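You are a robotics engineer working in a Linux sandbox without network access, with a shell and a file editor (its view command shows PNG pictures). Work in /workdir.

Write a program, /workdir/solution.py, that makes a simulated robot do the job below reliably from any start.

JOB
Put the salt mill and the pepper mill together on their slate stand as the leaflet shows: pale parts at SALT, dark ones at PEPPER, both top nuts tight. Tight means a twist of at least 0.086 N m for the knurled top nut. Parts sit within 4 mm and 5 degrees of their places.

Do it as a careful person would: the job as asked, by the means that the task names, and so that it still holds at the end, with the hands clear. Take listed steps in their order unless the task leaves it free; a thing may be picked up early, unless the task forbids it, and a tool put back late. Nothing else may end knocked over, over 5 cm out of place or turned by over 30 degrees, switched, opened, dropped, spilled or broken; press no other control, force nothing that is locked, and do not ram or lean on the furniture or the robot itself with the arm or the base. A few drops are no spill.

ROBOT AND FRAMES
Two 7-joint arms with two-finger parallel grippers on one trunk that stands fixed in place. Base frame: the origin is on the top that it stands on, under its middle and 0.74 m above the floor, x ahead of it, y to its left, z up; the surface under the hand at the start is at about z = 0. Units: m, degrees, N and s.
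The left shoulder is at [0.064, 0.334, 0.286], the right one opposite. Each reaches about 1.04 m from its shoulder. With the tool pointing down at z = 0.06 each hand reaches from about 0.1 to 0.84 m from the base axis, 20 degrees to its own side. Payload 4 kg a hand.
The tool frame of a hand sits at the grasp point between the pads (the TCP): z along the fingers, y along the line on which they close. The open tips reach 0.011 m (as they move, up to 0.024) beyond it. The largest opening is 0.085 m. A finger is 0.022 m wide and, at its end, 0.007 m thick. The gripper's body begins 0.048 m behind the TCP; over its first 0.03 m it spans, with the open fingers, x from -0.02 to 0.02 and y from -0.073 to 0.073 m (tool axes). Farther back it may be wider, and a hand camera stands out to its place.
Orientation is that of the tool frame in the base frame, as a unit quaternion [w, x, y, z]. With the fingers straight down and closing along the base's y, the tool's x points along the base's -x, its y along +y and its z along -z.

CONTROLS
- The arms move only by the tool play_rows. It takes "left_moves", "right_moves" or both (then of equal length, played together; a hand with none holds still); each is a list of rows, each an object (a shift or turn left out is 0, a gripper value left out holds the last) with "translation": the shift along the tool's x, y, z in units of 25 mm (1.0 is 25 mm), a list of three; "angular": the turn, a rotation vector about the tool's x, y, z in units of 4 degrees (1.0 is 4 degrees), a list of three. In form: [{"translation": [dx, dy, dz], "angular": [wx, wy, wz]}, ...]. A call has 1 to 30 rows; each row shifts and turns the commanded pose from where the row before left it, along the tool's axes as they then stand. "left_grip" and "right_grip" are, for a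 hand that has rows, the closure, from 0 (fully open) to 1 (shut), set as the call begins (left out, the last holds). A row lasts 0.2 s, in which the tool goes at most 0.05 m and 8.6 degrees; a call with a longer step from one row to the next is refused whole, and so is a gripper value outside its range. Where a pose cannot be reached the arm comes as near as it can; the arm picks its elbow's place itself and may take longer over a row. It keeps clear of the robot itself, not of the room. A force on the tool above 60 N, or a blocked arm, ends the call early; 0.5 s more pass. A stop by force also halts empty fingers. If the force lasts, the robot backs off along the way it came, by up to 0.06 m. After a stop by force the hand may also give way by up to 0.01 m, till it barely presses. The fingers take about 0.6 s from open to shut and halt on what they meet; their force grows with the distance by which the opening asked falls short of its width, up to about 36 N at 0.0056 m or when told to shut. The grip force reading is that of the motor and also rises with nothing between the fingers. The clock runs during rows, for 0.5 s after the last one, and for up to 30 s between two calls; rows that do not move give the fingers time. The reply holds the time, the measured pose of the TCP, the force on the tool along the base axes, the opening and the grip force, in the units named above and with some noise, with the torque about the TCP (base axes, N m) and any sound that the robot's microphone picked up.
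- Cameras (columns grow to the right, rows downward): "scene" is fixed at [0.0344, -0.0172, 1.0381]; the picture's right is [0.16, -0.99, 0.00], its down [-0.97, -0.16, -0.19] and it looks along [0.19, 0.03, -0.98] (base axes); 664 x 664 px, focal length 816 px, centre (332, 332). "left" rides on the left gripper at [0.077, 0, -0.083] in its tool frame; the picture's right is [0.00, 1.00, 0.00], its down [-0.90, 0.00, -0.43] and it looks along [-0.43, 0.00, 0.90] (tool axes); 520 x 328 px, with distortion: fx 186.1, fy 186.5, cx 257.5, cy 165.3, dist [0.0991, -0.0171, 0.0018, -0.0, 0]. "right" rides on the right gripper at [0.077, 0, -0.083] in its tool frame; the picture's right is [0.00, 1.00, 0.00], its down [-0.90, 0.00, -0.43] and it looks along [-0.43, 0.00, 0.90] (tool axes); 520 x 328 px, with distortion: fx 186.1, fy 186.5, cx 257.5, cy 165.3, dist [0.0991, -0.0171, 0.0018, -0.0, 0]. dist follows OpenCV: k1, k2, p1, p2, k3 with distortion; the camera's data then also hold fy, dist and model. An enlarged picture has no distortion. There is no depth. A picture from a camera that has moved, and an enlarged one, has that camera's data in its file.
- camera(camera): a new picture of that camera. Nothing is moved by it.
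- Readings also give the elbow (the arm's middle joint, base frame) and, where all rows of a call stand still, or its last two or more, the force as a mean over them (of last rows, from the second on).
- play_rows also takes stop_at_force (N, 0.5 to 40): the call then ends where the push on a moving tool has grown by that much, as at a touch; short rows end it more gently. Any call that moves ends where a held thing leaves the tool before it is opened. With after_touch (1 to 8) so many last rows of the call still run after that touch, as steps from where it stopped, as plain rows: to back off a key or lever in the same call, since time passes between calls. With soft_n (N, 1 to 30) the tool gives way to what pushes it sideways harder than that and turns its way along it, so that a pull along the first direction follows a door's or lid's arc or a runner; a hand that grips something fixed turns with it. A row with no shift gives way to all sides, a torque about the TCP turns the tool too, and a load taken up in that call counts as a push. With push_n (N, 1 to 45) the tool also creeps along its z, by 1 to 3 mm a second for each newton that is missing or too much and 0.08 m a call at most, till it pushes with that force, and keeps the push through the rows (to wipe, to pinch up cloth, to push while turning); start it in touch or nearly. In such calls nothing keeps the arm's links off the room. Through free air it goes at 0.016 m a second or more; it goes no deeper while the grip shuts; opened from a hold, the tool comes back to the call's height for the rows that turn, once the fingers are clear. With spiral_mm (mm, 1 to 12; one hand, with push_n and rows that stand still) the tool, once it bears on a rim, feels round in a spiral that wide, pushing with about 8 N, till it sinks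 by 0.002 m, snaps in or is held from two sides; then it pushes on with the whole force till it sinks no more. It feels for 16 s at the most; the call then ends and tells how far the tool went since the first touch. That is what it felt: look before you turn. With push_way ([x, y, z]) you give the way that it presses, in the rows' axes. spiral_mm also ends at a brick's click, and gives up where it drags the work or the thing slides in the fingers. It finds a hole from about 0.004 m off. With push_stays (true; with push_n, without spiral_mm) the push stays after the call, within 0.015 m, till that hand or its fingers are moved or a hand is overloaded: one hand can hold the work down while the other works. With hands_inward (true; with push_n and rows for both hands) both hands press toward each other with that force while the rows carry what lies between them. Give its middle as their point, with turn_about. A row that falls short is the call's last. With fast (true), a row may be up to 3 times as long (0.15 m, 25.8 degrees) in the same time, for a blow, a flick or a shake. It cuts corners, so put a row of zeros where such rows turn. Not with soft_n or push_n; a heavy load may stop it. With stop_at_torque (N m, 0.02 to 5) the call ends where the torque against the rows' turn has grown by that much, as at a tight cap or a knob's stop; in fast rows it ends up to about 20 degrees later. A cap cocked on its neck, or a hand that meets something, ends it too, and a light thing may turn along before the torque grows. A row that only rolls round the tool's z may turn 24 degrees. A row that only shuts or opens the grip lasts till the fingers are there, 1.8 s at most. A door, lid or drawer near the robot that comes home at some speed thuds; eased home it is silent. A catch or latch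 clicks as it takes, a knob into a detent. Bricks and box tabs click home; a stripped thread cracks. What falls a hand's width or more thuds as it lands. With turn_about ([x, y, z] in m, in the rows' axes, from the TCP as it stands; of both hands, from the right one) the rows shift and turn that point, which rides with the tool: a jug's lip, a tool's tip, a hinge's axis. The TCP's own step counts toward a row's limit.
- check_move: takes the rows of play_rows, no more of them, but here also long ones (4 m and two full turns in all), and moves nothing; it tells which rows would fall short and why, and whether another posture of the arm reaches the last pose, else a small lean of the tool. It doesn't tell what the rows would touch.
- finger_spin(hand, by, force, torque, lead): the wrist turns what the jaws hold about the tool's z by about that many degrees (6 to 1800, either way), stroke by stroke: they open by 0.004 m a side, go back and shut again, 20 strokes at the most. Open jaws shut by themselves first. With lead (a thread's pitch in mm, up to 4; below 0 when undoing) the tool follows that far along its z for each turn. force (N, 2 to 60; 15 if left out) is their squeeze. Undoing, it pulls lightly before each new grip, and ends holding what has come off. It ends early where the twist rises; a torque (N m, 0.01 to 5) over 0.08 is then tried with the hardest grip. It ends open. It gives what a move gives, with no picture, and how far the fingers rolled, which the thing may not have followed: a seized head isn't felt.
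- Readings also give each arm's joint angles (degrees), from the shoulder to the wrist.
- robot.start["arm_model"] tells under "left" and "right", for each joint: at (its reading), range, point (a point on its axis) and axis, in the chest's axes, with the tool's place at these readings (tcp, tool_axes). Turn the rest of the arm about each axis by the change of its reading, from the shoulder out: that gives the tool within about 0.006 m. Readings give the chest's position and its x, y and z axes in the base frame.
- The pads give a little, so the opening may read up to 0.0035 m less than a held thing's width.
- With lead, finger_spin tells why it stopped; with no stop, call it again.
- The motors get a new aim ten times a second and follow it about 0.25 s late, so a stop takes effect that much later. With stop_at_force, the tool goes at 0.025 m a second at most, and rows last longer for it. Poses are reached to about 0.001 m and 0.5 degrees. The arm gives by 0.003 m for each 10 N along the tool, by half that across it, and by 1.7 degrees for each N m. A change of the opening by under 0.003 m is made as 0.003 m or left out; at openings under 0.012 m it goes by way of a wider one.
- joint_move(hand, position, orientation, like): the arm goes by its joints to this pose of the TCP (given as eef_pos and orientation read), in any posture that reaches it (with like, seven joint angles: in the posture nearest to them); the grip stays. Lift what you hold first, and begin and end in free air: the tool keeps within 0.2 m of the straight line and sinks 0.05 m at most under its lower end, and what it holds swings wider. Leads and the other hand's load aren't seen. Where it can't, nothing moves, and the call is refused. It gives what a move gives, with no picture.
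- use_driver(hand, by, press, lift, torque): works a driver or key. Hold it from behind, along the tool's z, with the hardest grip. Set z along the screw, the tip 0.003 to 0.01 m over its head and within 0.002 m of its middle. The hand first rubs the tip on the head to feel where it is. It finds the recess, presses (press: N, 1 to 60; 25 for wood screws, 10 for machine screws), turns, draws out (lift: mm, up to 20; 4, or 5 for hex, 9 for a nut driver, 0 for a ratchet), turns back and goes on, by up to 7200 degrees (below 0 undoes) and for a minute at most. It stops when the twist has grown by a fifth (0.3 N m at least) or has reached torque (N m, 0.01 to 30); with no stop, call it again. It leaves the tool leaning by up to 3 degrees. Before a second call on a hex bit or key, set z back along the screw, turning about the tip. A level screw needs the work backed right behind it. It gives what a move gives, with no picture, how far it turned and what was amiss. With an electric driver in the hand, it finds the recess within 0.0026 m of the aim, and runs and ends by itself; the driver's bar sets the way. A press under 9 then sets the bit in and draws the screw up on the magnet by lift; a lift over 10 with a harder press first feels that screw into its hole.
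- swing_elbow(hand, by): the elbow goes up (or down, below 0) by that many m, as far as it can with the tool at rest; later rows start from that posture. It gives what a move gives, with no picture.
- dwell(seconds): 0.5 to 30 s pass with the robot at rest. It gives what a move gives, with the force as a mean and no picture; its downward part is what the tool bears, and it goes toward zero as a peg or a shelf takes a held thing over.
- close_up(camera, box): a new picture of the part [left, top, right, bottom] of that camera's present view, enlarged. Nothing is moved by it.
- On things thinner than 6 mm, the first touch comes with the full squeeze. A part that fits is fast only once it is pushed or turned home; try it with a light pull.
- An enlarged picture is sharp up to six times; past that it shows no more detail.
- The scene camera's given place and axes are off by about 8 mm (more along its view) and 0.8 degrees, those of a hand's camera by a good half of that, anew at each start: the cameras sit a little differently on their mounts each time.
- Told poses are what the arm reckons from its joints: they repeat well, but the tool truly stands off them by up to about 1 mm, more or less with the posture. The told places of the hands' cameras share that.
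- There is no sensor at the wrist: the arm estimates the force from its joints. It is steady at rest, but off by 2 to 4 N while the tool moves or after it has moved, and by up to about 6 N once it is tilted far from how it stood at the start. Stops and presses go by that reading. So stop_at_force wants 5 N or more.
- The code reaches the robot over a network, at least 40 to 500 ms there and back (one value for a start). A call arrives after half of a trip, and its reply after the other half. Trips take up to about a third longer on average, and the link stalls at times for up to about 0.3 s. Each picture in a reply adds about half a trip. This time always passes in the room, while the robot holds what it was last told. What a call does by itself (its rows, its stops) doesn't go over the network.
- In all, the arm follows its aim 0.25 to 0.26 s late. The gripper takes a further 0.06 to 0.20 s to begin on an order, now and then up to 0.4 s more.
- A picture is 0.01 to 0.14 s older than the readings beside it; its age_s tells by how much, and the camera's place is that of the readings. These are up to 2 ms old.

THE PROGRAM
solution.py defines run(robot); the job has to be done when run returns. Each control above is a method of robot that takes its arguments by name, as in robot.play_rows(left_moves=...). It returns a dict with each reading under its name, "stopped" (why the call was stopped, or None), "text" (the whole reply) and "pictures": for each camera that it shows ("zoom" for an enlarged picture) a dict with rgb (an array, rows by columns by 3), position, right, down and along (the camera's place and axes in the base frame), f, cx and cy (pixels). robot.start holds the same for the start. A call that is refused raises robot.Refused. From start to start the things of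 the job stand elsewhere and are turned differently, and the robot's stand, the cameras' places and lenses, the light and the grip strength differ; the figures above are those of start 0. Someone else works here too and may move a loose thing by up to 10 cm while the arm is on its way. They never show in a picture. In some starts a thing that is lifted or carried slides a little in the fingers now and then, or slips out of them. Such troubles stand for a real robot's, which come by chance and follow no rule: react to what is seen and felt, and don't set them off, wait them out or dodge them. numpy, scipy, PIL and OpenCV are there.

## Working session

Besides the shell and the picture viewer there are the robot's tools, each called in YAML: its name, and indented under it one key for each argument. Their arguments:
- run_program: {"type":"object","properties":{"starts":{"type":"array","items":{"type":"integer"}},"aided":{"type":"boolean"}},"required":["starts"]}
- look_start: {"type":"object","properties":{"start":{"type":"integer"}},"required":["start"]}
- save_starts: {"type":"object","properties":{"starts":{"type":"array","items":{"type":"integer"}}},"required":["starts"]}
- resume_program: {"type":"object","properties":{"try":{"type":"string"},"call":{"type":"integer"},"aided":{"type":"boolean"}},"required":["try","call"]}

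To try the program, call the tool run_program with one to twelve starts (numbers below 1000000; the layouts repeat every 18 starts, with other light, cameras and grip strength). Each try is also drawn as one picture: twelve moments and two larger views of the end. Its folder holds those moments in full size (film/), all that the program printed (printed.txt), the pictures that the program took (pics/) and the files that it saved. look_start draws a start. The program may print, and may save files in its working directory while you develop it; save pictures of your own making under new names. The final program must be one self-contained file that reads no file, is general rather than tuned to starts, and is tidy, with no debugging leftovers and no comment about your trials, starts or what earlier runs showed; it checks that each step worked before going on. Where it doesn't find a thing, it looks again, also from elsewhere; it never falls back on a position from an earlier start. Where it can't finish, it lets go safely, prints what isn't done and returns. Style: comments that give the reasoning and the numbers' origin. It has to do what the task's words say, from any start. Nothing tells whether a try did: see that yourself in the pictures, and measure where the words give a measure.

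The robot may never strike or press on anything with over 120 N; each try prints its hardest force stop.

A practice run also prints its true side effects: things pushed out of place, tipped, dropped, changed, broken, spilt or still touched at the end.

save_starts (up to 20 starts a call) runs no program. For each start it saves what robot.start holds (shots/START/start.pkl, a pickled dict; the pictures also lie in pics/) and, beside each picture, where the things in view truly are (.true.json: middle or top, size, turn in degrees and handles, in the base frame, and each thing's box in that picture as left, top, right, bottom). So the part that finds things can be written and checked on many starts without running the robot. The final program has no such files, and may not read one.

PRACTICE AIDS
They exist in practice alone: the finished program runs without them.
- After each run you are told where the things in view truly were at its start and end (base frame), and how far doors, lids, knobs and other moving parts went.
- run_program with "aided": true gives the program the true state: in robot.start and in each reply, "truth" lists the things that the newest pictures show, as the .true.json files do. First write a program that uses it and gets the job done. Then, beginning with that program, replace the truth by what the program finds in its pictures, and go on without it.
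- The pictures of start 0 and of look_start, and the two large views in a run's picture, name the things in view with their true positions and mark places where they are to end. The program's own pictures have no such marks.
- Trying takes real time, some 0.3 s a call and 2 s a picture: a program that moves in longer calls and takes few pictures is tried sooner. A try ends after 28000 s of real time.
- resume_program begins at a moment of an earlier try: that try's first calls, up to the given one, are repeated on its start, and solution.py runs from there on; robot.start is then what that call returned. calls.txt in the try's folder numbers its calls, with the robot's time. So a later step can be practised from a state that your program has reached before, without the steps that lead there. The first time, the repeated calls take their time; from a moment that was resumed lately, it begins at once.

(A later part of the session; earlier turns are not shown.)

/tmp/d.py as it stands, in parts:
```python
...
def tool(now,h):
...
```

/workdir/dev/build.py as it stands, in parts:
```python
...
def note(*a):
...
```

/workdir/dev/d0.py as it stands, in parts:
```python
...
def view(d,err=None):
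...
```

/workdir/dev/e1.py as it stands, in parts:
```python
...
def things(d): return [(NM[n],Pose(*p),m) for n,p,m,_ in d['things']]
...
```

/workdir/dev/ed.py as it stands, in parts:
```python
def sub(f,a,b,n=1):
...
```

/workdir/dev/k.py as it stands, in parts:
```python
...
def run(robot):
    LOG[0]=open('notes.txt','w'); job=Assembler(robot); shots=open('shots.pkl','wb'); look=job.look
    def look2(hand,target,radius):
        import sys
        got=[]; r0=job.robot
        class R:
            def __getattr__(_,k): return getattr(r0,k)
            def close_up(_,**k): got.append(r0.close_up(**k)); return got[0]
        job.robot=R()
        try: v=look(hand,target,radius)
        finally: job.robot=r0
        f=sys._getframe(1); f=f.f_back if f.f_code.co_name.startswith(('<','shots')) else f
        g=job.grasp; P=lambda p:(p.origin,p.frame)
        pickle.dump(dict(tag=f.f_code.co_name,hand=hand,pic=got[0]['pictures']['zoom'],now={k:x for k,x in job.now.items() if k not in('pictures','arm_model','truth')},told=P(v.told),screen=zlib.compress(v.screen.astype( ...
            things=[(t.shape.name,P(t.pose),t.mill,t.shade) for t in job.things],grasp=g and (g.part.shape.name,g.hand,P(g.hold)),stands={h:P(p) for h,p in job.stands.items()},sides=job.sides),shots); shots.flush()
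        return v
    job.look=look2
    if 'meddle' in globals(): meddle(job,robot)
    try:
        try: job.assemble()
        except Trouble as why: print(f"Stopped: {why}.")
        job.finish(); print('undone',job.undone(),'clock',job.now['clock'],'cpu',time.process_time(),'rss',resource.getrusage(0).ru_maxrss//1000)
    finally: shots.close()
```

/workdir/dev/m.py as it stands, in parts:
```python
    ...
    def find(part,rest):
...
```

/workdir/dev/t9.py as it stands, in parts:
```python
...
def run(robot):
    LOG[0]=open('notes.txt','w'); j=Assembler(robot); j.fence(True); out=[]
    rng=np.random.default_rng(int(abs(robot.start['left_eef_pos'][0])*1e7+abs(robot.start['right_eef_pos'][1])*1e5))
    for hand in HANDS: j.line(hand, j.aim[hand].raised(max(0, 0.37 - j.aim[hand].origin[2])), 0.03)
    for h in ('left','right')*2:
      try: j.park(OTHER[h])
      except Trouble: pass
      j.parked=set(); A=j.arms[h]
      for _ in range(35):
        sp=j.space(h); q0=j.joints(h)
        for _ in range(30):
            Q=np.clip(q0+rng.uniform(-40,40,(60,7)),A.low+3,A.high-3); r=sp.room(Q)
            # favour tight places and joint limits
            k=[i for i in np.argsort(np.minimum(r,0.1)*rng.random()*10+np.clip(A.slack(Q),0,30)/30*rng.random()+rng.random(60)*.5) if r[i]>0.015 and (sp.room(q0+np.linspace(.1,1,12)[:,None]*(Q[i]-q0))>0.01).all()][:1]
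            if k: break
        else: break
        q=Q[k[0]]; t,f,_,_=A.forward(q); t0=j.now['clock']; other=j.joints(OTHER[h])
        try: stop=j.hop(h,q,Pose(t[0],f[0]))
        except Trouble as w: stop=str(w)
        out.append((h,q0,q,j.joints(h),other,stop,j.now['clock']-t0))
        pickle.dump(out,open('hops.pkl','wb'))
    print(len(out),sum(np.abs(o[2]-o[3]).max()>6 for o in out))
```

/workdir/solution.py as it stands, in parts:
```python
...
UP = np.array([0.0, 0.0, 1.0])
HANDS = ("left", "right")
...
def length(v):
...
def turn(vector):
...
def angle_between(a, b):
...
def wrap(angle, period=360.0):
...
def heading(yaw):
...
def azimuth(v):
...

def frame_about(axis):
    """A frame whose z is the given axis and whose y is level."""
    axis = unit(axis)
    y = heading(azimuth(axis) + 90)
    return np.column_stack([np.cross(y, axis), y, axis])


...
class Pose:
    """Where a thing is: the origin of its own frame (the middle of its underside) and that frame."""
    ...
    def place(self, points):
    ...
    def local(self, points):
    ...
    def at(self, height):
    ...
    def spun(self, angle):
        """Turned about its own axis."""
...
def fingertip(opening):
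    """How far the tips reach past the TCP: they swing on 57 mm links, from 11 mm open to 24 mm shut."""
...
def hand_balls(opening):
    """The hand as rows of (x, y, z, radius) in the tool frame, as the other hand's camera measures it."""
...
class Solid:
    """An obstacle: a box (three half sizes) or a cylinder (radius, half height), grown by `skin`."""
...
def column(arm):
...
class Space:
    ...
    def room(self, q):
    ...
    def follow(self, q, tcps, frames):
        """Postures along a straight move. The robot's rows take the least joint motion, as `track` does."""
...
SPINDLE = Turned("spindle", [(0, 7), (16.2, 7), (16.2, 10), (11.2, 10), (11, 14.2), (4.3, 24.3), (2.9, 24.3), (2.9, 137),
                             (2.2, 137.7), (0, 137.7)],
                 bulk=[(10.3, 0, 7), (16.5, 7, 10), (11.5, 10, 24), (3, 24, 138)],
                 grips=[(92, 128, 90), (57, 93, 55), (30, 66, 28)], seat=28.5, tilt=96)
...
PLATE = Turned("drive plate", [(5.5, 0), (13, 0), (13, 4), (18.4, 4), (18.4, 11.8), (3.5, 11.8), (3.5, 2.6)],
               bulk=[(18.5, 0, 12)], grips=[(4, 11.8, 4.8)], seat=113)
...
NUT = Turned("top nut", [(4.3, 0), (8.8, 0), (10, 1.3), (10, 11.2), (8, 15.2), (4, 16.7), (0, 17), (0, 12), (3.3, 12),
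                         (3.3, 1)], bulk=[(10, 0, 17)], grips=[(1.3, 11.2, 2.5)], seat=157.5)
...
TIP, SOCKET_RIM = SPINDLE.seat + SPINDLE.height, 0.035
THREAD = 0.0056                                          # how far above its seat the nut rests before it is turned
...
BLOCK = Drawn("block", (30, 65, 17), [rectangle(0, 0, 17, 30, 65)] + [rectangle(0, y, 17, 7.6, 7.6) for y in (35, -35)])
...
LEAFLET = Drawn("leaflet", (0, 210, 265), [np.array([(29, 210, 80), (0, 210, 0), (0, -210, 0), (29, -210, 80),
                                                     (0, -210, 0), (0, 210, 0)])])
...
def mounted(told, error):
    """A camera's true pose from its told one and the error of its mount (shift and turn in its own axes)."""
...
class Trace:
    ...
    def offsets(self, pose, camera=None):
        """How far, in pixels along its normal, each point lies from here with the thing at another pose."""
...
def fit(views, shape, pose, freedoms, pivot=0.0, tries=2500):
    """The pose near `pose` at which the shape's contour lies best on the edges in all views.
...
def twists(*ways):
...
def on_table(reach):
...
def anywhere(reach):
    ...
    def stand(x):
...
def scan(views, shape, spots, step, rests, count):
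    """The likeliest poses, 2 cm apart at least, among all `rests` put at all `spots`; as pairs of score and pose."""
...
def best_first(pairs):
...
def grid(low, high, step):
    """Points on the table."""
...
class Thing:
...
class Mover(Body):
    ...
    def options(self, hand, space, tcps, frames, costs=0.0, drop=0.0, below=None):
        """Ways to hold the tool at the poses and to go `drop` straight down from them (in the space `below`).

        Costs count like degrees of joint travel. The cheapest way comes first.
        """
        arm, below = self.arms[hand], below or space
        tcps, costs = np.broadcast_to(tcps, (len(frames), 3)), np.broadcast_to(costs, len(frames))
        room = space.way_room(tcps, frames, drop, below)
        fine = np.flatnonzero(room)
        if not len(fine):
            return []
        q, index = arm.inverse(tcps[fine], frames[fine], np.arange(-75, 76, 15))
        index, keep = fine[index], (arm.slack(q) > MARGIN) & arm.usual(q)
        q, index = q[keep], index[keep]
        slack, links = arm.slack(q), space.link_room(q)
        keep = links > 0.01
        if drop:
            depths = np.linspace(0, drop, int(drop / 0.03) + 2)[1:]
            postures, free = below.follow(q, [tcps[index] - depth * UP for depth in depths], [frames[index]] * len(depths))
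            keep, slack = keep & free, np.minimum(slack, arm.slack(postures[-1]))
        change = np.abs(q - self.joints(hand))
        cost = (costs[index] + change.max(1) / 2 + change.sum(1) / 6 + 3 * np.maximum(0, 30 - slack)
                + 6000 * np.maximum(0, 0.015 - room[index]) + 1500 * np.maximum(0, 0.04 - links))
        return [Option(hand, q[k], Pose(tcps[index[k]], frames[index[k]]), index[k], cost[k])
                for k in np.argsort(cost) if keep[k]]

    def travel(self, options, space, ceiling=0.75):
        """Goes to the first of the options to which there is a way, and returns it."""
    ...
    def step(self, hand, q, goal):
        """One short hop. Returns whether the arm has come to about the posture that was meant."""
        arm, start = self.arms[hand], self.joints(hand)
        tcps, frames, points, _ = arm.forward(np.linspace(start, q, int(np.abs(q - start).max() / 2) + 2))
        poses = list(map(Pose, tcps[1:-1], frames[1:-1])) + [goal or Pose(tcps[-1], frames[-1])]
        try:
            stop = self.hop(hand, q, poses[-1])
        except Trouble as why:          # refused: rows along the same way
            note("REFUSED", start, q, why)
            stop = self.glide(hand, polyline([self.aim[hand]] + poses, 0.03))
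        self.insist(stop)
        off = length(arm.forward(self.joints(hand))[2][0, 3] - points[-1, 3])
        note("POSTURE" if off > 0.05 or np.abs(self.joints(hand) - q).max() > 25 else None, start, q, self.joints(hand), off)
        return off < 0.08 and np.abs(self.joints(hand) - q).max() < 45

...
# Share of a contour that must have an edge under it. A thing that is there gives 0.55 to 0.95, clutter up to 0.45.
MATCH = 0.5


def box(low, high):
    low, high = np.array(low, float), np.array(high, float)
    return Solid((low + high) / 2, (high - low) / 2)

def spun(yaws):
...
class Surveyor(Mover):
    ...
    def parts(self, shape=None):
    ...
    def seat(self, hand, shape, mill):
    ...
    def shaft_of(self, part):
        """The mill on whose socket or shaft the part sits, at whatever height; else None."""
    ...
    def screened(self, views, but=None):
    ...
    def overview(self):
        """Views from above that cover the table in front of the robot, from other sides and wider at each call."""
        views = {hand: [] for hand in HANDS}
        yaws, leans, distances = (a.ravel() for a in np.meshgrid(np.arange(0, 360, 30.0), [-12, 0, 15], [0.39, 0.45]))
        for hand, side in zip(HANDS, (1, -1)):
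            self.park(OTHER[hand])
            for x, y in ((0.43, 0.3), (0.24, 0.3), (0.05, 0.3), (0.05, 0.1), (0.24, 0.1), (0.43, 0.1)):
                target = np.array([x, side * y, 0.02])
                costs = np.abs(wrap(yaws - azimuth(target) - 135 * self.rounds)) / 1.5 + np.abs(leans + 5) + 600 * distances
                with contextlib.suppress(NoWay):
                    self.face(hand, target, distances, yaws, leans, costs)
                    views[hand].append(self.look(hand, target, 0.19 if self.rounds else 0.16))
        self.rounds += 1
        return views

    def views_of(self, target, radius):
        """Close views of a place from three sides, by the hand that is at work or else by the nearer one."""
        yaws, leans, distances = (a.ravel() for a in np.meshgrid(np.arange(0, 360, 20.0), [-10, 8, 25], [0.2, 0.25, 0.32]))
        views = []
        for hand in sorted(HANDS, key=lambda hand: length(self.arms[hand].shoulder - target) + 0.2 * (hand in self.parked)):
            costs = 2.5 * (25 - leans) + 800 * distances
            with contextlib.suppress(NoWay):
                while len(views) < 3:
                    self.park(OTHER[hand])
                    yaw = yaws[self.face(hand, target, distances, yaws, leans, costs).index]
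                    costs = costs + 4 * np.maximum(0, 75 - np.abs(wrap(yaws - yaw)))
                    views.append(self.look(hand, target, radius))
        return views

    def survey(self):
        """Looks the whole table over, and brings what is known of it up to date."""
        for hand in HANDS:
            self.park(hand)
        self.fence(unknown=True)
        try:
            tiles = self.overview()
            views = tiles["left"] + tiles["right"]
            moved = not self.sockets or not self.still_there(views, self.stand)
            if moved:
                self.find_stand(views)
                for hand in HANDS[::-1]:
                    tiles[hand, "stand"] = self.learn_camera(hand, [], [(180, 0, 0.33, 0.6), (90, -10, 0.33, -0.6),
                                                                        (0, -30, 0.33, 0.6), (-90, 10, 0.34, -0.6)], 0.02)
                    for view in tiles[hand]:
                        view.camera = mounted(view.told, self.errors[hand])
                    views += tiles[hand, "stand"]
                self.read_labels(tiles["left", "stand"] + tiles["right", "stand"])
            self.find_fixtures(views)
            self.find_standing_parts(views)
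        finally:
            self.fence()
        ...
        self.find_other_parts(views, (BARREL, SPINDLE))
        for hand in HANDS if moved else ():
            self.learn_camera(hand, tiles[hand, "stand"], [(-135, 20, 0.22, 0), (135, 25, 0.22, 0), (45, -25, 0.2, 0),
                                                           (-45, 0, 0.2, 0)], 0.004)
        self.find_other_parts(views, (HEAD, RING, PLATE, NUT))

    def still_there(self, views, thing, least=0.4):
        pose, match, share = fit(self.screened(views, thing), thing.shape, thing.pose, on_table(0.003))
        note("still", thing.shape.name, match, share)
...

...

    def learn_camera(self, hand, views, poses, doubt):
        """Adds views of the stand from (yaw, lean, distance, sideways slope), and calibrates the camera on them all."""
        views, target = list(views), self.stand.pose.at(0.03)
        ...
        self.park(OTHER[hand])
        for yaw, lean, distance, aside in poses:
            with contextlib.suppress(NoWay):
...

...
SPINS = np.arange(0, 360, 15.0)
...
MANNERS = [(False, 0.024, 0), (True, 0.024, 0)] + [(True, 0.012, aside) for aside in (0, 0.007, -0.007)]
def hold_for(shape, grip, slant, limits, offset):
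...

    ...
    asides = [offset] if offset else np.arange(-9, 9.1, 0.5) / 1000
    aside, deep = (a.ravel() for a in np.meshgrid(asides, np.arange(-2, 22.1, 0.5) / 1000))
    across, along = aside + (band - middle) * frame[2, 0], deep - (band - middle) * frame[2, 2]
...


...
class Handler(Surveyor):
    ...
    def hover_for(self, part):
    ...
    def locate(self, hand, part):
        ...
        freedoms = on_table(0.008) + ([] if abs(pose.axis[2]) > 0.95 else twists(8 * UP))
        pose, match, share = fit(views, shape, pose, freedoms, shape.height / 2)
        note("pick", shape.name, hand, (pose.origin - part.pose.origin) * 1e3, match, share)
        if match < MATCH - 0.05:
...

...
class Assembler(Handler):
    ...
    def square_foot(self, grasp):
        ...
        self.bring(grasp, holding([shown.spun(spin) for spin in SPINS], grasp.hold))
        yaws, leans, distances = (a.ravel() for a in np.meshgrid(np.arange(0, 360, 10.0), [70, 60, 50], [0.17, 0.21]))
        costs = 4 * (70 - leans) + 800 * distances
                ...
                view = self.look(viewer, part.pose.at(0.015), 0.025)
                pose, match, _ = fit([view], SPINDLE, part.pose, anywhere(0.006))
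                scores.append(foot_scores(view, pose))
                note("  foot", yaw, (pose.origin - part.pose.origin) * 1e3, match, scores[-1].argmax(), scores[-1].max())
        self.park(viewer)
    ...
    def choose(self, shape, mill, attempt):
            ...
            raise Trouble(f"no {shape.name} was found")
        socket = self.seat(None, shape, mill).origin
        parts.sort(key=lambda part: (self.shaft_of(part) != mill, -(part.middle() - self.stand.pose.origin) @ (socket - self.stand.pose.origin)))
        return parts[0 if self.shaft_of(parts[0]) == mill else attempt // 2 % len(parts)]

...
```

```bash
cd /workdir/dev; cat ed.py; cat f3.py; python3 build.py; awk 'length>120 {print FILENAME": "FNR": "length": "$0}' /workdir/solution.py | cut -c1-220; python3 -m pyflakes /workdir/solution.py 2>&1 | head; python3 build.py k.py
```

```text
def sub(f,a,b,n=1):
    f='/workdir/dev/src/'+[x for x in __import__('os').listdir('/workdir/dev/src') if x.startswith(str(f))][0]
    s=open(f).read(); assert s.count(a)==n,(f,a,s.count(a)); open(f,'w').write(s.replace(a,b))
def rep(f,start,end,b):
    "replace from `start` up to (not including) `end`"
    f='/workdir/dev/src/'+[x for x in __import__('os').listdir('/workdir/dev/src') if x.startswith(str(f))][0]
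    s=open(f).read(); assert s.count(start)==1,(f,start,s.count(start)); i=s.index(start); j=s.index(end,i+len(start)) if end else len(s)
    open(f,'w').write(s[:i]+b+s[j:])
"whole job on the kinematic stand-in, vision mocked"
import sys,time,os
os.environ['OMP_NUM_THREADS']='1'
import sol
from fake import *
SH={'spindle':SPINDLE,'ring':RING,'barrel':BARREL,'plate':PLATE,'head':HEAD,'nut':NUT}
sol.fit=lambda views,shape,pose,*a,**k:(pose,0.8,1.0)
sol.foot_scores=lambda v,p:np.eye(90)[17]
VERB=os.environ.get('V')
if not VERB: sol.note=lambda *a:None
class F(Fake):
    def __init__(s,n): super().__init__(n); s.now['stopped']=None; s.spins=0
    def play_rows(s,**k):
        r=super().play_rows(**k)
        for h in HANDS:
            if k.get(h+'_grip')==1 and s.job.grasp: s.now[h+'_opening']=s.job.grasp.width-0.001
        return {**s.now,'stopped':None}
    def finger_spin(s,hand,**k):
        s.spins+=1
        return {**s.now,'stopped':'twist' if s.spins%4 in(3,0) else None,'fingers rolled':2 if s.spins%4==0 else 900}
class J(Assembler):
    def look(s,hand,target,radius):
        class V:
            def behind(v,_): return v
        return V()
    def load(s):
        T={(t['name'],tuple(t['centre'])):t for t in s.robot.start['truth']}
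        for t in T.values():
            c=np.array(t['centre']); n=t['name']; R=turn([0,0,np.radians(t['yaw']+90)])
            if n=='leaflet':
                if s.leaflet is None or abs(c[1])<abs(s.leaflet.pose.origin[1]): s.leaflet=Thing(LEAFLET,Pose(c*[1,1,0]-0.048*R[:,0],R))
            elif 'slate' in n: s.stand=Thing(STAND,Pose(c*[1,1,0],R))
            elif 'block' in n: s.block=Thing(BLOCK,Pose(c*[1,1,0],R))
        s.things=[s.stand,s.block]; s.sockets=dict(zip(MILLS,SOCKETS)); s.stands={h:s.stand.pose for h in HANDS}
        for t in T.values():
            c=np.array(t['centre']); n=t['name']
            if n.split()[-1] not in SH: continue
            sh=SH[n.split()[-1]]; a=UP
            if t['tilt']>5: a=turn(np.radians(t['tilt'])*heading(np.array(t.get('az',20)+90.)))@UP
            p=Pose(c-a*sh.height/2 if t['tilt']>5 else c*[1,1,0],frame_about(a))
            s.shade=0.5 if 'salt' in n else -0.3
            s.add_part([],sh,p); s.things[-1].shade=s.shade; s.things[-1].name=n
    def look_round(s):
        if s.stand: raise Trouble("no")
        super().look_round()
    def survey(s):
        for h in HANDS: s.park(h)
        if s.stand is None:
            s.fence(True); s.overview(); s.load()
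        s.fence()
    def inspect(s,shape,pose):
        g=Thing(shape,pose); s.things.append(g); v=s.views_of(pose.at(shape.height/2),0.03); s.things.remove(g)
        if len(v)<3: print('  only',len(v),'views',shape.name)
        if shape is not SPINDLE or 1: 
            if angle_between(pose.axis,UP)<80: pose=Pose(pose.origin if pose.origin[2]>0.02 and pose.axis[2]>.99 else pose.at(shape.height/2)*[1,1,0])
        s.add_part([],shape,pose); s.things[-1].shade=s.last.shade; return True
    def plan(s,part,mill,f):
        s.last=part; g=super().plan(part,mill,f); s.log.append(f"{part.shape.name[:2]}:{g.hand[0]}{g.slant}"+('' if g.rest is None else f'>{g.rest}')+'B'*bool(g.hidden.any())+'T'*bool(g.opening-g.width<0.013)); return g
def go(n,mod=None):
    r=F(n); j=r.job=J(r); j.log=[]; t=time.time()
    try: j.assemble()
    except Trouble as w: print('STOP',w)
    j.finish(); print(n,r.calls,round(r.now['clock']),round(time.time()-t),' '.join(j.log),j.undone(),flush=True)
if __name__=='__main__':
    for n in map(int,sys.argv[1:]): go(n)
/workdir/solution.py: 284: 122:         around = heading(np.arange(45, 405, 90.0)) * 2 ** 0.5 if len(self.half) == 3 else heading(np.arange(0, 360, 30.0))
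/workdir/solution.py: 326: 121:         """Room for the hand at the poses and, in the space `below`, on the way `drop` straight down; 0 if too little."""
/workdir/solution.py: 477: 121:         pads = [Solid(tool.place([0, side * (opening / 2 + 0.0035), fingertip(opening) - 0.019]), (0.011, 0.0035, 0.019),
/workdir/solution.py: 479: 122:         return (column(self.arms[hand]) + pads + [Solid(centre, skin=radius) for centre, radius in zip(centres[0], radii)]
/workdir/solution.py: 519: 124:         return [Solid(pose.at((low + high) / 2), (radius, (high - low) / 2), pose.frame) for radius, low, high in self.bulk]
/workdir/solution.py: 605: 121: SPINDLE = Turned("spindle", [(0, 7), (16.2, 7), (16.2, 10), (11.2, 10), (11, 14.2), (4.3, 24.3), (2.9, 24.3), (2.9, 137),
/workdir/solution.py: 660: 121:     """The slopes of the tones to the right and downward, and their grain: the size that they have where all is plain."""
/workdir/solution.py: 754: 124:         apart = cdist(self.pixels, self.pixels) * view.camera.local(pose.place(self.points))[:, 2:] / (spacing * view.focal)
/workdir/solution.py: 781: 127:         return places[best] + np.clip((after - before) / (2 * (2 * at - before - after) + 1e-6), -0.5, 0.5), credit[rows, best]
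/workdir/solution.py: 817: 121:         scores = credit[np.arange(len(credit)), columns] @ weights / weights.sum() - 0.02 * np.square(x + trials).mean(1)
/workdir/solution.py: 894: 129:     scores = np.interp(edges + offsets, across, credit).mean(2) - (np.interp(faces + offsets, across, credit) * plain).max(2) / 2
/workdir/solution.py: 919: 126:             return np.concatenate([x / spread] + [(trace.offsets(stand(x), mounted(trace.view.told, x[:6])) - offset) * credit
/workdir/solution.py: 932: 122:     """48 points of the contour and their directions, for an eye in the shape's xz plane at 0, 4 ... 180 degrees off z."""
/workdir/solution.py: 991: 123:         reach, nearest = shape.radius * view.focal / np.maximum(depth, 0.05), np.clip(pixels, 0, view.size - 1).astype(int)
/workdir/solution.py: 1100: 123:             postures, free = below.follow(q, [tcps[index] - depth * UP for depth in depths], [frames[index]] * len(depths))
/workdir/solution.py: 1190: 121:         """From which of the tool's poses the camera's line to the target, but for its last `size`, has not that room."""
/workdir/solution.py: 1278: 126:         self.bounds = [box((-1, left, -1), (2, 2, 0.04)), box((-1, -2, -1), (2, right, 0.04)), box((0.66, -2, -1), (2, 2, 2)),
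/workdir/solution.py: 1279: 126:                        box((-1, max(0.46, left + 0.015), -1), (2, 2, 2)), box((-1, -2, -1), (2, min(-0.51, right - 0.05), 2))]
/workdir/solution.py: 1298: 124:                 costs = np.abs(wrap(yaws - azimuth(target) - 135 * self.rounds)) / 1.5 + np.abs(leans + 5) + 600 * distances
/workdir/solution.py: 1307: 123:         yaws, leans, distances = (a.ravel() for a in np.meshgrid(np.arange(0, 360, 20.0), [-10, 8, 25], [0.2, 0.25, 0.32]))
/workdir/solution.py: 1309: 124:         for hand in sorted(HANDS, key=lambda hand: length(self.arms[hand].shoulder - target) + 0.2 * (hand in self.parked)):
/workdir/solution.py: 1332: 122:                                                                         (0, -30, 0.33, 0.6), (-90, 10, 0.34, -0.6)], 0.02)
/workdir/solution.py: 1399: 126:         for name, shape, spots, yaws in (("leaflet", LEAFLET, grid((0.35, -0.3), (0.7, 0.3), 0.005), np.arange(-24, 25, 1.5)),
/workdir/solution.py: 1425: 123:                 shafts += [foot + height * UP for height in np.arange(shape.seat, 0.04 if shape is SPINDLE else TIP, step)]
/workdir/solution.py: 1459: 128:             likely = best_first((match - 0.4 * abs(pose.origin[1] - self.stand.pose.origin[1]), pose) for match, pose in likely)
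/workdir/solution.py: 1463: 124:                 if len(self.parts(shape)) < 2 and len(tried) < 4 and all(length(middle - place) > 0.025 for place in tried):
/workdir/solution.py: 1481: 123:         """Looks closely at where a part is thought to be; if one is there, in whatever pose, it is added to the things."""
/workdir/solution.py: 1578: 121:         return part.shape is NUT and self.shaft_of(part) is not None and part.pose.origin[2] < NUT.seat + THREAD - 0.0015
/workdir/solution.py: 1592: 124:                 limits = [(-pose.spun(spin).frame[2], pose.origin[2] - shape.lowest(pose) - 0.0025) for spin in SPINS[fine]]
/workdir/solution.py: 1602: 122:                     hidden = self.hidden(hand, tcps + self.hover_for(part) * UP, tools, part.middle(), 0.025, 0.003, part)
/workdir/solution.py: 1646: 122:         for manner, rest, hand in sorted(itertools.product(MANNERS, rests, hands), key=lambda way: failed.count(way[1:])):
/workdir/solution.py: 1690: 121:         index = self.travel(self.options(hand, space, tcps + drop * UP, frames, 100.0 * grasp.hidden, drop), space).index
/workdir/solution.py: 1832: 125:         return seat.origin + lean, Pose(seat.place(barrel * [1, 1, 0]) if shape is PLATE else seat.origin + lean, seat.frame)
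/workdir/solution.py: 1884: 123:         """Runs the nut down its thread. Returns whether the twist rose, and rose again within a stroke on a second try."""
/workdir/solution.py: 1888: 122:         lowest = self.stands[hand].origin[2] + NUT.seat + 0.0025 + fingertip(grasp.width)     # the tips stay off the head
/workdir/solution.py: 1920: 145:         parts.sort(key=lambda part: (self.shaft_of(part) != mill, -(part.middle() - self.stand.pose.origin) @ (socket - self.stand.pose.origin)))
/workdir/solution.py: 1996: 122:     print("Not done: " + ", ".join(undone) + "." if undone else "Both mills are put together, with their top nuts tight.")
python3.13: No module named pyflakes
```

```bash
cd /workdir/dev; cp -r src /tmp/src_backup_1; cat > /tmp/tidy.py <<'EOF'
import sys; sys.path.insert(0,'/workdir/dev')
from ed import *
sub(30,'''        around = heading(np.arange(45, 405, 90.0)) * 2 ** 0.5 if len(self.half) == 3 else heading(np.arange(0, 360, 30.0))
''','''        square = len(self.half) == 3
        around = heading(np.arange(45, 405, 90.0)) * 2 ** 0.5 if square else heading(np.arange(0, 360, 30.0))
''')
sub(30,'"""Room for the hand at the poses and, in the space `below`, on the way `drop` straight down; 0 if too little."""','"""Room for the hand at the poses and, in the space `below`, on the way `drop` down; 0 if too little."""')
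sub(40,'''        pads = [Solid(tool.place([0, side * (opening / 2 + 0.0035), fingertip(opening) - 0.019]), (0.011, 0.0035, 0.019),
                      tool.frame) for side in (1, -1)]
        return (column(self.arms[hand]) + pads + [Solid(centre, skin=radius) for centre, radius in zip(centres[0], radii)]
                + [Solid(tool.place(ball[:3]), skin=ball[3]) for ball in hand_balls(opening) if ball[3] > 0.01])
''','''        pads = [Solid(tool.place([0, side * (opening / 2 + 0.0035), fingertip(opening) - 0.019]),
                      (0.011, 0.0035, 0.019), tool.frame) for side in (1, -1)]
        links = [Solid(centre, skin=radius) for centre, radius in zip(centres[0], radii)]
        gripper = [Solid(tool.place(ball[:3]), skin=ball[3]) for ball in hand_balls(opening) if ball[3] > 0.01]
        return column(self.arms[hand]) + pads + links + gripper
''')
sub(50,'''        return [Solid(pose.at((low + high) / 2), (radius, (high - low) / 2), pose.frame) for radius, low, high in self.bulk]
''','''        return [Solid(pose.at((low + high) / 2), (radius, (high - low) / 2), pose.frame)
                for radius, low, high in self.bulk]
''')
sub(50,'''(4.3, 24.3), (2.9, 24.3), (2.9, 137),
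                             (2.2, 137.7)''','''(4.3, 24.3), (2.9, 24.3),
                             (2.9, 137), (2.2, 137.7)''')
sub(60,'"""The slopes of the tones to the right and downward, and their grain: the size that they have where all is plain."""','"""The slopes of the tones to the right and downward, and their grain: their size where all is plain."""')
sub(60,'''        apart = cdist(self.pixels, self.pixels) * view.camera.local(pose.place(self.points))[:, 2:] / (spacing * view.focal)
''','''        depths = view.camera.local(pose.place(self.points))[:, 2:]
        apart = cdist(self.pixels, self.pixels) * depths / (spacing * view.focal)
''')
sub(60,'''        return places[best] + np.clip((after - before) / (2 * (2 * at - before - after) + 1e-6), -0.5, 0.5), credit[rows, best]
''','''        fraction = np.clip((after - before) / (2 * (2 * at - before - after) + 1e-6), -0.5, 0.5)
        return places[best] + fraction, credit[rows, best]
''')
sub(60,'''        scores = credit[np.arange(len(credit)), columns] @ weights / weights.sum() - 0.02 * np.square(x + trials).mean(1)
''','''        scores = credit[np.arange(len(credit)), columns] @ weights / weights.sum()
        scores -= 0.02 * np.square(x + trials).mean(1)
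''')
sub(60,'''    scores = np.interp(edges + offsets, across, credit).mean(2) - (np.interp(faces + offsets, across, credit) * plain).max(2) / 2
''','''    scores = np.interp(edges + offsets, across, credit).mean(2)
    scores -= (np.interp(faces + offsets, across, credit) * plain).max(2) / 2
''')
sub(60,'''            return np.concatenate([x / spread] + [(trace.offsets(stand(x), mounted(trace.view.told, x[:6])) - offset) * credit
                                                  for trace, offset, credit in used])
''','''            pixels = [(trace.offsets(stand(x), mounted(trace.view.told, x[:6])) - offset) * credit
                      for trace, offset, credit in used]
            return np.concatenate([x / spread] + pixels)
''')
sub(65,'"""48 points of the contour and their directions, for an eye in the shape\'s xz plane at 0, 4 ... 180 degrees off z."""','"""48 points of the contour and their directions, seen from the shape\'s xz plane at 0, 4 ... 180 degrees off z."""')
sub(65,'''        reach, nearest = shape.radius * view.focal / np.maximum(depth, 0.05), np.clip(pixels, 0, view.size - 1).astype(int)
''','''        reach = shape.radius * view.focal / np.maximum(depth, 0.05)
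        nearest = np.clip(pixels, 0, view.size - 1).astype(int)
''')
sub(70,'''            depths = np.linspace(0, drop, int(drop / 0.03) + 2)[1:]
            postures, free = below.follow(q, [tcps[index] - depth * UP for depth in depths], [frames[index]] * len(depths))
''','''            way = [tcps[index] - depth * UP for depth in np.linspace(0, drop, int(drop / 0.03) + 2)[1:]]
            postures, free = below.follow(q, way, [frames[index]] * len(way))
''')
sub(70,'"""From which of the tool\'s poses the camera\'s line to the target, but for its last `size`, has not that room."""','"""At which tool poses a thing comes within `room` of the line of sight, `size` or more before the target."""')
sub(70,'''        except Trouble as why:          # refused: rows along the same way
            note("REFUSED", start, q, why)
''','''        except Trouble:                 # refused: rows along the same way
            note("REFUSED", start, q, __import__("sys").exc_info()[1])
''')
sub(80,'''        self.bounds = [box((-1, left, -1), (2, 2, 0.04)), box((-1, -2, -1), (2, right, 0.04)), box((0.66, -2, -1), (2, 2, 2)),
                       box((-1, max(0.46, left + 0.015), -1), (2, 2, 2)), box((-1, -2, -1), (2, min(-0.51, right - 0.05), 2))]
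''','''        self.bounds = [box((-1, left, -1), (2, 2, 0.04)), box((-1, -2, -1), (2, right, 0.04)),
                       box((0.66, -2, -1), (2, 2, 2)), box((-1, max(0.46, left + 0.015), -1), (2, 2, 2)),
                       box((-1, -2, -1), (2, min(-0.51, right - 0.05), 2))]
''')
sub(10,'''def frame_about(axis):''','''def combinations(*values):
    """Arrays that together list every combination of the values."""
    return [array.ravel() for array in np.meshgrid(*values)]


def frame_about(axis):''')
sub(80,'(a.ravel() for a in np.meshgrid(np.arange(0, 360, 30.0), [-12, 0, 15], [0.39, 0.45]))','combinations(np.arange(0, 360, 30.0), [-12, 0, 15], [0.39, 0.45])')
sub(80,'(a.ravel() for a in np.meshgrid(np.arange(0, 360, 20.0), [-10, 8, 25], [0.2, 0.25, 0.32]))','combinations(np.arange(0, 360, 20.0), [-10, 8, 25], [0.2, 0.25, 0.32])')
sub(90,'(a.ravel() for a in np.meshgrid(np.arange(0, 360, 10.0), [70, 60, 50], [0.17, 0.21]))','combinations(np.arange(0, 360, 10.0), [70, 60, 50], [0.17, 0.21])')
sub(85,'(a.ravel() for a in np.meshgrid(asides, np.arange(-2, 22.1, 0.5) / 1000))','combinations(asides, np.arange(-2, 22.1, 0.5) / 1000)')
sub(80,'''                costs = np.abs(wrap(yaws - azimuth(target) - 135 * self.rounds)) / 1.5 + np.abs(leans + 5) + 600 * distances
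''','''                off = np.abs(wrap(yaws - azimuth(target) - 135 * self.rounds))
                costs = off / 1.5 + np.abs(leans + 5) + 600 * distances
''')
sub(80,'''        views = []
        for hand in sorted(HANDS, key=lambda hand: length(self.arms[hand].shoulder - target) + 0.2 * (hand in self.parked)):
''','''        views, far = [], {hand: length(self.arms[hand].shoulder - target) for hand in HANDS}
        for hand in sorted(HANDS, key=lambda hand: far[hand] + 0.2 * (hand in self.parked)):
''')
sub(80,'''                    tiles[hand, "stand"] = self.learn_camera(hand, [], [(180, 0, 0.33, 0.6), (90, -10, 0.33, -0.6),
                                                                        (0, -30, 0.33, 0.6), (-90, 10, 0.34, -0.6)], 0.02)
''','''                    tiles[hand, "stand"] = self.learn_camera(hand, [], HIGH_LOOKS, 0.02)
''')
sub(80,'''            self.learn_camera(hand, tiles[hand, "stand"], [(-135, 20, 0.22, 0), (135, 25, 0.22, 0), (45, -25, 0.2, 0),
                                                           (-45, 0, 0.2, 0)], 0.004)
''','''            self.learn_camera(hand, tiles[hand, "stand"], NEAR_LOOKS, 0.004)
''')
sub(80,'''MATCH = 0.5
''','''MATCH = 0.5
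# Views of the stand as (yaw, lean, distance, sideways slope). From four sides and two distances, a shift of the camera
# on its mount can be told from a turn.
HIGH_LOOKS = [(180, 0, 0.33, 0.6), (90, -10, 0.33, -0.6), (0, -30, 0.33, 0.6), (-90, 10, 0.34, -0.6)]
NEAR_LOOKS = [(-135, 20, 0.22, 0), (135, 25, 0.22, 0), (45, -25, 0.2, 0), (-45, 0, 0.2, 0)]
''')
sub(80,'''"""Adds views of the stand from (yaw, lean, distance, sideways slope), and calibrates the camera on them all."""''','''"""Adds the views `looks` of the stand to `views`, and calibrates the hand's camera on them all."""''')
sub(80,'def learn_camera(self, hand, views, poses, doubt):','def learn_camera(self, hand, views, looks, doubt):')
sub(80,'for yaw, lean, distance, aside in poses:','for yaw, lean, distance, aside in looks:')
sub(80,'''        for name, shape, spots, yaws in (("leaflet", LEAFLET, grid((0.35, -0.3), (0.7, 0.3), 0.005), np.arange(-24, 25, 1.5)),
                                         ("block", BLOCK, grid((0.05, -0.35), (0.55, 0.35), 0.005), range(0, 180, 5))):
            thing = getattr(self, name)
            if thing is None or not self.still_there(views, thing):
                for _, pose in scan(views, shape, spots, 0.005, spun(yaws), 1):
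                    pose, match, _ = fit(views, shape, pose, on_table(0.006) + twists(3 * UP))
                    note(name, pose.origin * 1e3, azimuth(pose.frame[:, 0]), match)
                    if match > MATCH:
                        setattr(self, name, Thing(shape, pose))
''','''        def find(known, shape, low, high, yaws):
            if known is None or not self.still_there(views, known):
                for _, pose in scan(views, shape, grid(low, high, 0.005), 0.005, spun(yaws), 1):
                    pose, match, _ = fit(views, shape, pose, on_table(0.006) + twists(3 * UP))
                    note(shape.name, pose.origin * 1e3, azimuth(pose.frame[:, 0]), match)
                    if match > MATCH:
                        return Thing(shape, pose)
            return known

        self.leaflet = find(self.leaflet, LEAFLET, (0.35, -0.3), (0.7, 0.3), np.arange(-24, 25, 1.5))
        self.block = find(self.block, BLOCK, (0.05, -0.35), (0.55, 0.35), range(0, 180, 5))
''')
sub(80,'''                shafts += [foot + height * UP for height in np.arange(shape.seat, 0.04 if shape is SPINDLE else TIP, step)]
''','''                highest = 0.04 if shape is SPINDLE else TIP
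                shafts += [foot + height * UP for height in np.arange(shape.seat, highest, step)]
''')
sub(80,'''            likely = best_first((match - 0.4 * abs(pose.origin[1] - self.stand.pose.origin[1]), pose) for match, pose in likely)
            tried = []
            for match, pose in likely:
                middle = pose.at(shape.height / 2)
                if len(self.parts(shape)) < 2 and len(tried) < 4 and all(length(middle - place) > 0.025 for place in tried):
                    note("likely", shape.name, middle * 1e3, angle_between(pose.axis, UP), match)
''','''            tried, line = [], self.stand.pose.origin[1]
            for _, pose in best_first((match - 0.4 * abs(pose.origin[1] - line), pose) for match, pose in likely):
                middle = pose.at(shape.height / 2)
                wanted = len(self.parts(shape)) < 2 and len(tried) < 4
                if wanted and all(length(middle - place) > 0.025 for place in tried):
                    note("likely", shape.name, middle * 1e3, angle_between(pose.axis, UP), _)
''')
sub(80,'"""Looks closely at where a part is thought to be; if one is there, in whatever pose, it is added to the things."""','"""Looks closely at where a part is thought to be; one that is there, in any pose, is added to the things."""')
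sub(80,'''        pose, match, share = fit(self.screened(views, thing), thing.shape, thing.pose, on_table(0.003))''','''        _, match, share = fit(self.screened(views, thing), thing.shape, thing.pose, on_table(0.003))''')
sub(85,'''        return part.shape is NUT and self.shaft_of(part) is not None and part.pose.origin[2] < NUT.seat + THREAD - 0.0015
''','''        on_shaft = part.shape is NUT and self.shaft_of(part) is not None
        return on_shaft and part.pose.origin[2] < NUT.seat + THREAD - 0.0015
''')
sub(85,'''                limits = [(-pose.spun(spin).frame[2], pose.origin[2] - shape.lowest(pose) - 0.0025) for spin in SPINS[fine]]
''','''                depth = pose.origin[2] - shape.lowest(pose) - 0.0025
                limits = [(-pose.spun(spin).frame[2], depth) for spin in SPINS[fine]]
''')
sub(85,'''                    hidden = self.hidden(hand, tcps + self.hover_for(part) * UP, tools, part.middle(), 0.025, 0.003, part)
''','''                    above = tcps + self.hover_for(part) * UP
                    hidden = self.hidden(hand, above, tools, part.middle(), 0.025, 0.003, part)
''')
sub(85,'''        for manner, rest, hand in sorted(itertools.product(MANNERS, rests, hands), key=lambda way: failed.count(way[1:])):
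''','''        ways = sorted(itertools.product(MANNERS, rests, hands), key=lambda way: failed.count(way[1:]))
        for manner, rest, hand in ways:
''')
sub(85,'''        index = self.travel(self.options(hand, space, tcps + drop * UP, frames, 100.0 * grasp.hidden, drop), space).index
''','''        options = self.options(hand, space, tcps + drop * UP, frames, 100.0 * grasp.hidden, drop)
        index = self.travel(options, space).index
''')
sub(85,'''        pose, match, share = fit(views, shape, pose, freedoms, shape.height / 2)
        note("pick", shape.name, hand, (pose.origin - part.pose.origin) * 1e3, match, share)''','''        pose, match, _ = fit(views, shape, pose, freedoms, shape.height / 2)
        note("pick", shape.name, hand, (pose.origin - part.pose.origin) * 1e3, match, _)''')
sub(90,'''                pose, match, _ = fit([view], SPINDLE, part.pose, anywhere(0.006))
''','''                pose = fit([view], SPINDLE, part.pose, anywhere(0.006))[0]
''')
sub(90,'''(pose.origin - part.pose.origin) * 1e3, match, scores[-1].argmax()''','''(pose.origin - part.pose.origin) * 1e3, scores[-1].argmax()''')
sub(90,'''        return seat.origin + lean, Pose(seat.place(barrel * [1, 1, 0]) if shape is PLATE else seat.origin + lean, seat.frame)
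''','''        entry = seat.origin + lean
        return entry, Pose(seat.place(barrel * [1, 1, 0]) if shape is PLATE else entry, seat.frame)
''')
sub(90,'"""Runs the nut down its thread. Returns whether the twist rose, and rose again within a stroke on a second try."""','"""Runs the nut down its thread. Returns whether the twist rose, and at once rose again on a further turn."""')
sub(90,'''        lowest = self.stands[hand].origin[2] + NUT.seat + 0.0025 + fingertip(grasp.width)     # the tips stay off the head
''','''        # The fingertips stay 2.5 mm above the head.
        lowest = self.stands[hand].origin[2] + NUT.seat + 0.0025 + fingertip(grasp.width)
''')
sub(90,'''        socket = self.seat(None, shape, mill).origin
        parts.sort(key=lambda part: (self.shaft_of(part) != mill, -(part.middle() - self.stand.pose.origin) @ (socket - self.stand.pose.origin)))
''','''        # One that is already on this mill's shaft comes first, then the one that lies on this mill's side.
        side = self.stand.pose.frame @ self.sockets[mill] + shape.seat * UP
        parts.sort(key=lambda part: (self.shaft_of(part) != mill, -part.middle() @ side))
''')
sub(90,'''            except Trouble as why:
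                note("survey failed", why)
''','''            except Trouble:
                note("survey failed", __import__("sys").exc_info()[1])
''')
sub(90,'''    print("Not done: " + ", ".join(undone) + "." if undone else "Both mills are put together, with their top nuts tight.")
''','''    if undone:
        print("Not done: " + ", ".join(undone) + ".")
    else:
        print("Both mills are put together, with their top nuts tight.")
''')
sub(90,'''        side = self.stand.pose.frame @ self.sockets[mill] + shape.seat * UP
''','''        side = self.stand.pose.frame @ self.sockets[mill]
''')
EOF
python3 /tmp/tidy.py && python3 build.py && awk 'length>120 {print FILENAME": "FNR": "length": "$0}' /workdir/solution.py | cut -c1-220; head -20 /workdir/solution.py; ls -la src; python3 build.py k.py
```

```text
import contextlib
import copy
import functools
import itertools

import cv2
import numpy as np
from scipy.optimize import least_squares
from scipy.spatial.distance import cdist
from scipy.spatial.transform import Rotation

# Lengths are in metres. Angles are in degrees, except inside rotation vectors.
UP = np.array([0.0, 0.0, 1.0])
HANDS = ("left", "right")
OTHER = {"left": "right", "right": "left"}


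class Trouble(Exception):
    """A step did not work; the caller looks again and retries, or gives up."""

total 140
drwxr-xr-x 2 agent agent  4096 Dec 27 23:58 .
drwxr-xr-x 4 agent agent  4096 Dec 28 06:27 ..
-rw-r--r-- 1 agent agent  4390 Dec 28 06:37 10_geom.py
-rw-r--r-- 1 agent agent  5282 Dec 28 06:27 20_arm.py
-rw-r--r-- 1 agent agent  8843 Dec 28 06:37 30_space.py
-rw-r--r-- 1 agent agent  3665 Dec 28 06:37 40_body.py
-rw-r--r-- 1 agent agent  9543 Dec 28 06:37 50_shapes.py
-rw-r--r-- 1 agent agent 15249 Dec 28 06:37 60_vision.py
-rw-r--r-- 1 agent agent  6364 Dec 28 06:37 65_scan.py
-rw-r--r-- 1 agent agent 10969 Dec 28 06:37 70_mover.py
-rw-r--r-- 1 agent agent 16678 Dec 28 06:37 80_survey.py
-rw-r--r-- 1 agent agent 15482 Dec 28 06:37 85_grasp.py
-rw-r--r-- 1 agent agent 13203 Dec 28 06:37 90_job.py
```

```bash
cd /workdir/dev; python3 - <<'EOF'
import sys; sys.path.insert(0,'/workdir/dev')
from ed import *
sub(10,'import contextlib\n','''"""Puts the salt mill and the pepper mill together on their slate stand, in the leaflet's order.

The hand cameras are calibrated on the stand, and each thing is found by fitting its known contour to the edges in
their pictures. A part is looked at before it is taken, again in the fingers above its seat, and from three sides once
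it is seated. After any trouble, what is held is put down, the table is looked over anew, and the step is tried again.
"""
import contextlib
''')
EOF
python3 build.py k.py; (python3 f3.py 0 1 2 3 4 5 6 7 8 > /tmp/f3a.txt 2>&1 &); python3 f3.py 9 10 11 12 13 14 15 17 > /tmp/f3b.txt 2>&1; sleep 20; cat /tmp/f3a.txt /tmp/f3b.txt | cut -c1-260
```

```text
0 339 562 20 sp:l0 sp:r35 gr:r-25 gr:l-15>0B gr:l-25 ba:l-10 ba:r-10 dr:l0 dr:r0 he:r0 he:l0 to:r10>0 to:l0 to:l0 []
1 305 508 17 sp:l-10 sp:l0 gr:r-25 gr:l-25 ba:l0 ba:r0 dr:l0 dr:r-20 he:r0 he:l0 to:r0 to:r0 []
2 306 509 18 sp:r0 sp:r0 gr:r-25 gr:l-25 ba:l0 ba:r0 dr:l0 dr:r-10 he:r-20 he:l0 to:l0 to:l0 []
3 295 486 19 sp:r0 sp:r-10 gr:r-25 gr:l-25 ba:l0 ba:r0 dr:l0 dr:r0 he:r0 he:l-30 to:l0 to:r0 []
4 295 490 20 sp:l20 sp:r0 gr:r-25 gr:l-25 ba:l0 ba:r-20 dr:l0 dr:l10 he:l0 he:l0 to:l0 to:r0 []
5 305 508 19 sp:l0 sp:l0 gr:r-25 gr:l-25 ba:r0 ba:r-20 dr:r-10B dr:r0 he:r-20 he:l-10 to:l0 to:l0 []
6 295 490 18 sp:l0 sp:l0 gr:r-25 gr:l-25 ba:l-10 ba:r0 dr:l0 dr:r-10 he:r-10 he:l0 to:l0 to:r0 []
7 299 501 16 sp:r-10 sp:r20 gr:r-25 gr:l-25 ba:l0 ba:r0 dr:l0 dr:r0 he:r0 he:l-20 to:l0 to:r0 []
8 300 499 17 sp:l-10 sp:r0 gr:r-25 gr:r-25 ba:r0 ba:l0 dr:l-10 dr:r0 he:r0 he:l0 to:l0 to:r0 []
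9 289 477 17 sp:r0 sp:r0 gr:r-25 gr:l-25 ba:l0 ba:r0 dr:l0 dr:r-20 he:r-10 he:l0 to:l0 to:r0 []
10 297 491 19 sp:l0 sp:r-10 gr:r-25 gr:l-25 ba:r0 ba:r0 dr:r0 dr:r-10 he:r-20 he:l-10 to:r0 to:r0 []
11 303 505 36 sp:l0 sp:r0 gr:r-25 gr:l-25 ba:l0 ba:r0 dr:l0 dr:r-30 he:r-20 he:l-30 to:l0 to:l0 []
12 302 501 15 sp:l0 sp:r0 gr:r-25 gr:r-25 ba:l0 ba:r0 dr:l0 dr:l0 he:r0 he:l-10 to:l0 to:r0 []
13 301 501 19 sp:r0 sp:r-10 gr:r-25 gr:l-25 ba:l0 ba:r0 dr:l-20 dr:l-10 he:r0 he:l0 to:l0 to:r0 []
14 300 501 17 sp:r45 sp:r0 gr:r-25 gr:l-25 ba:l0 ba:l0 dr:l-10 dr:r0 he:r-10 he:l-20 to:l0 to:r0 []
15 310 515 17 sp:l0 sp:l0 gr:r-25 gr:r-25 ba:r0 ba:r-10 dr:l0 dr:r-10 he:r0 he:l-20 to:l-30>0 to:r0 to:r0 []
17 299 497 16 sp:r0 sp:r0 gr:r-25 gr:l-25 ba:l-10 ba:r0 dr:l-10 dr:r-10 he:r0 he:l0 to:l0 to:r0 []
```

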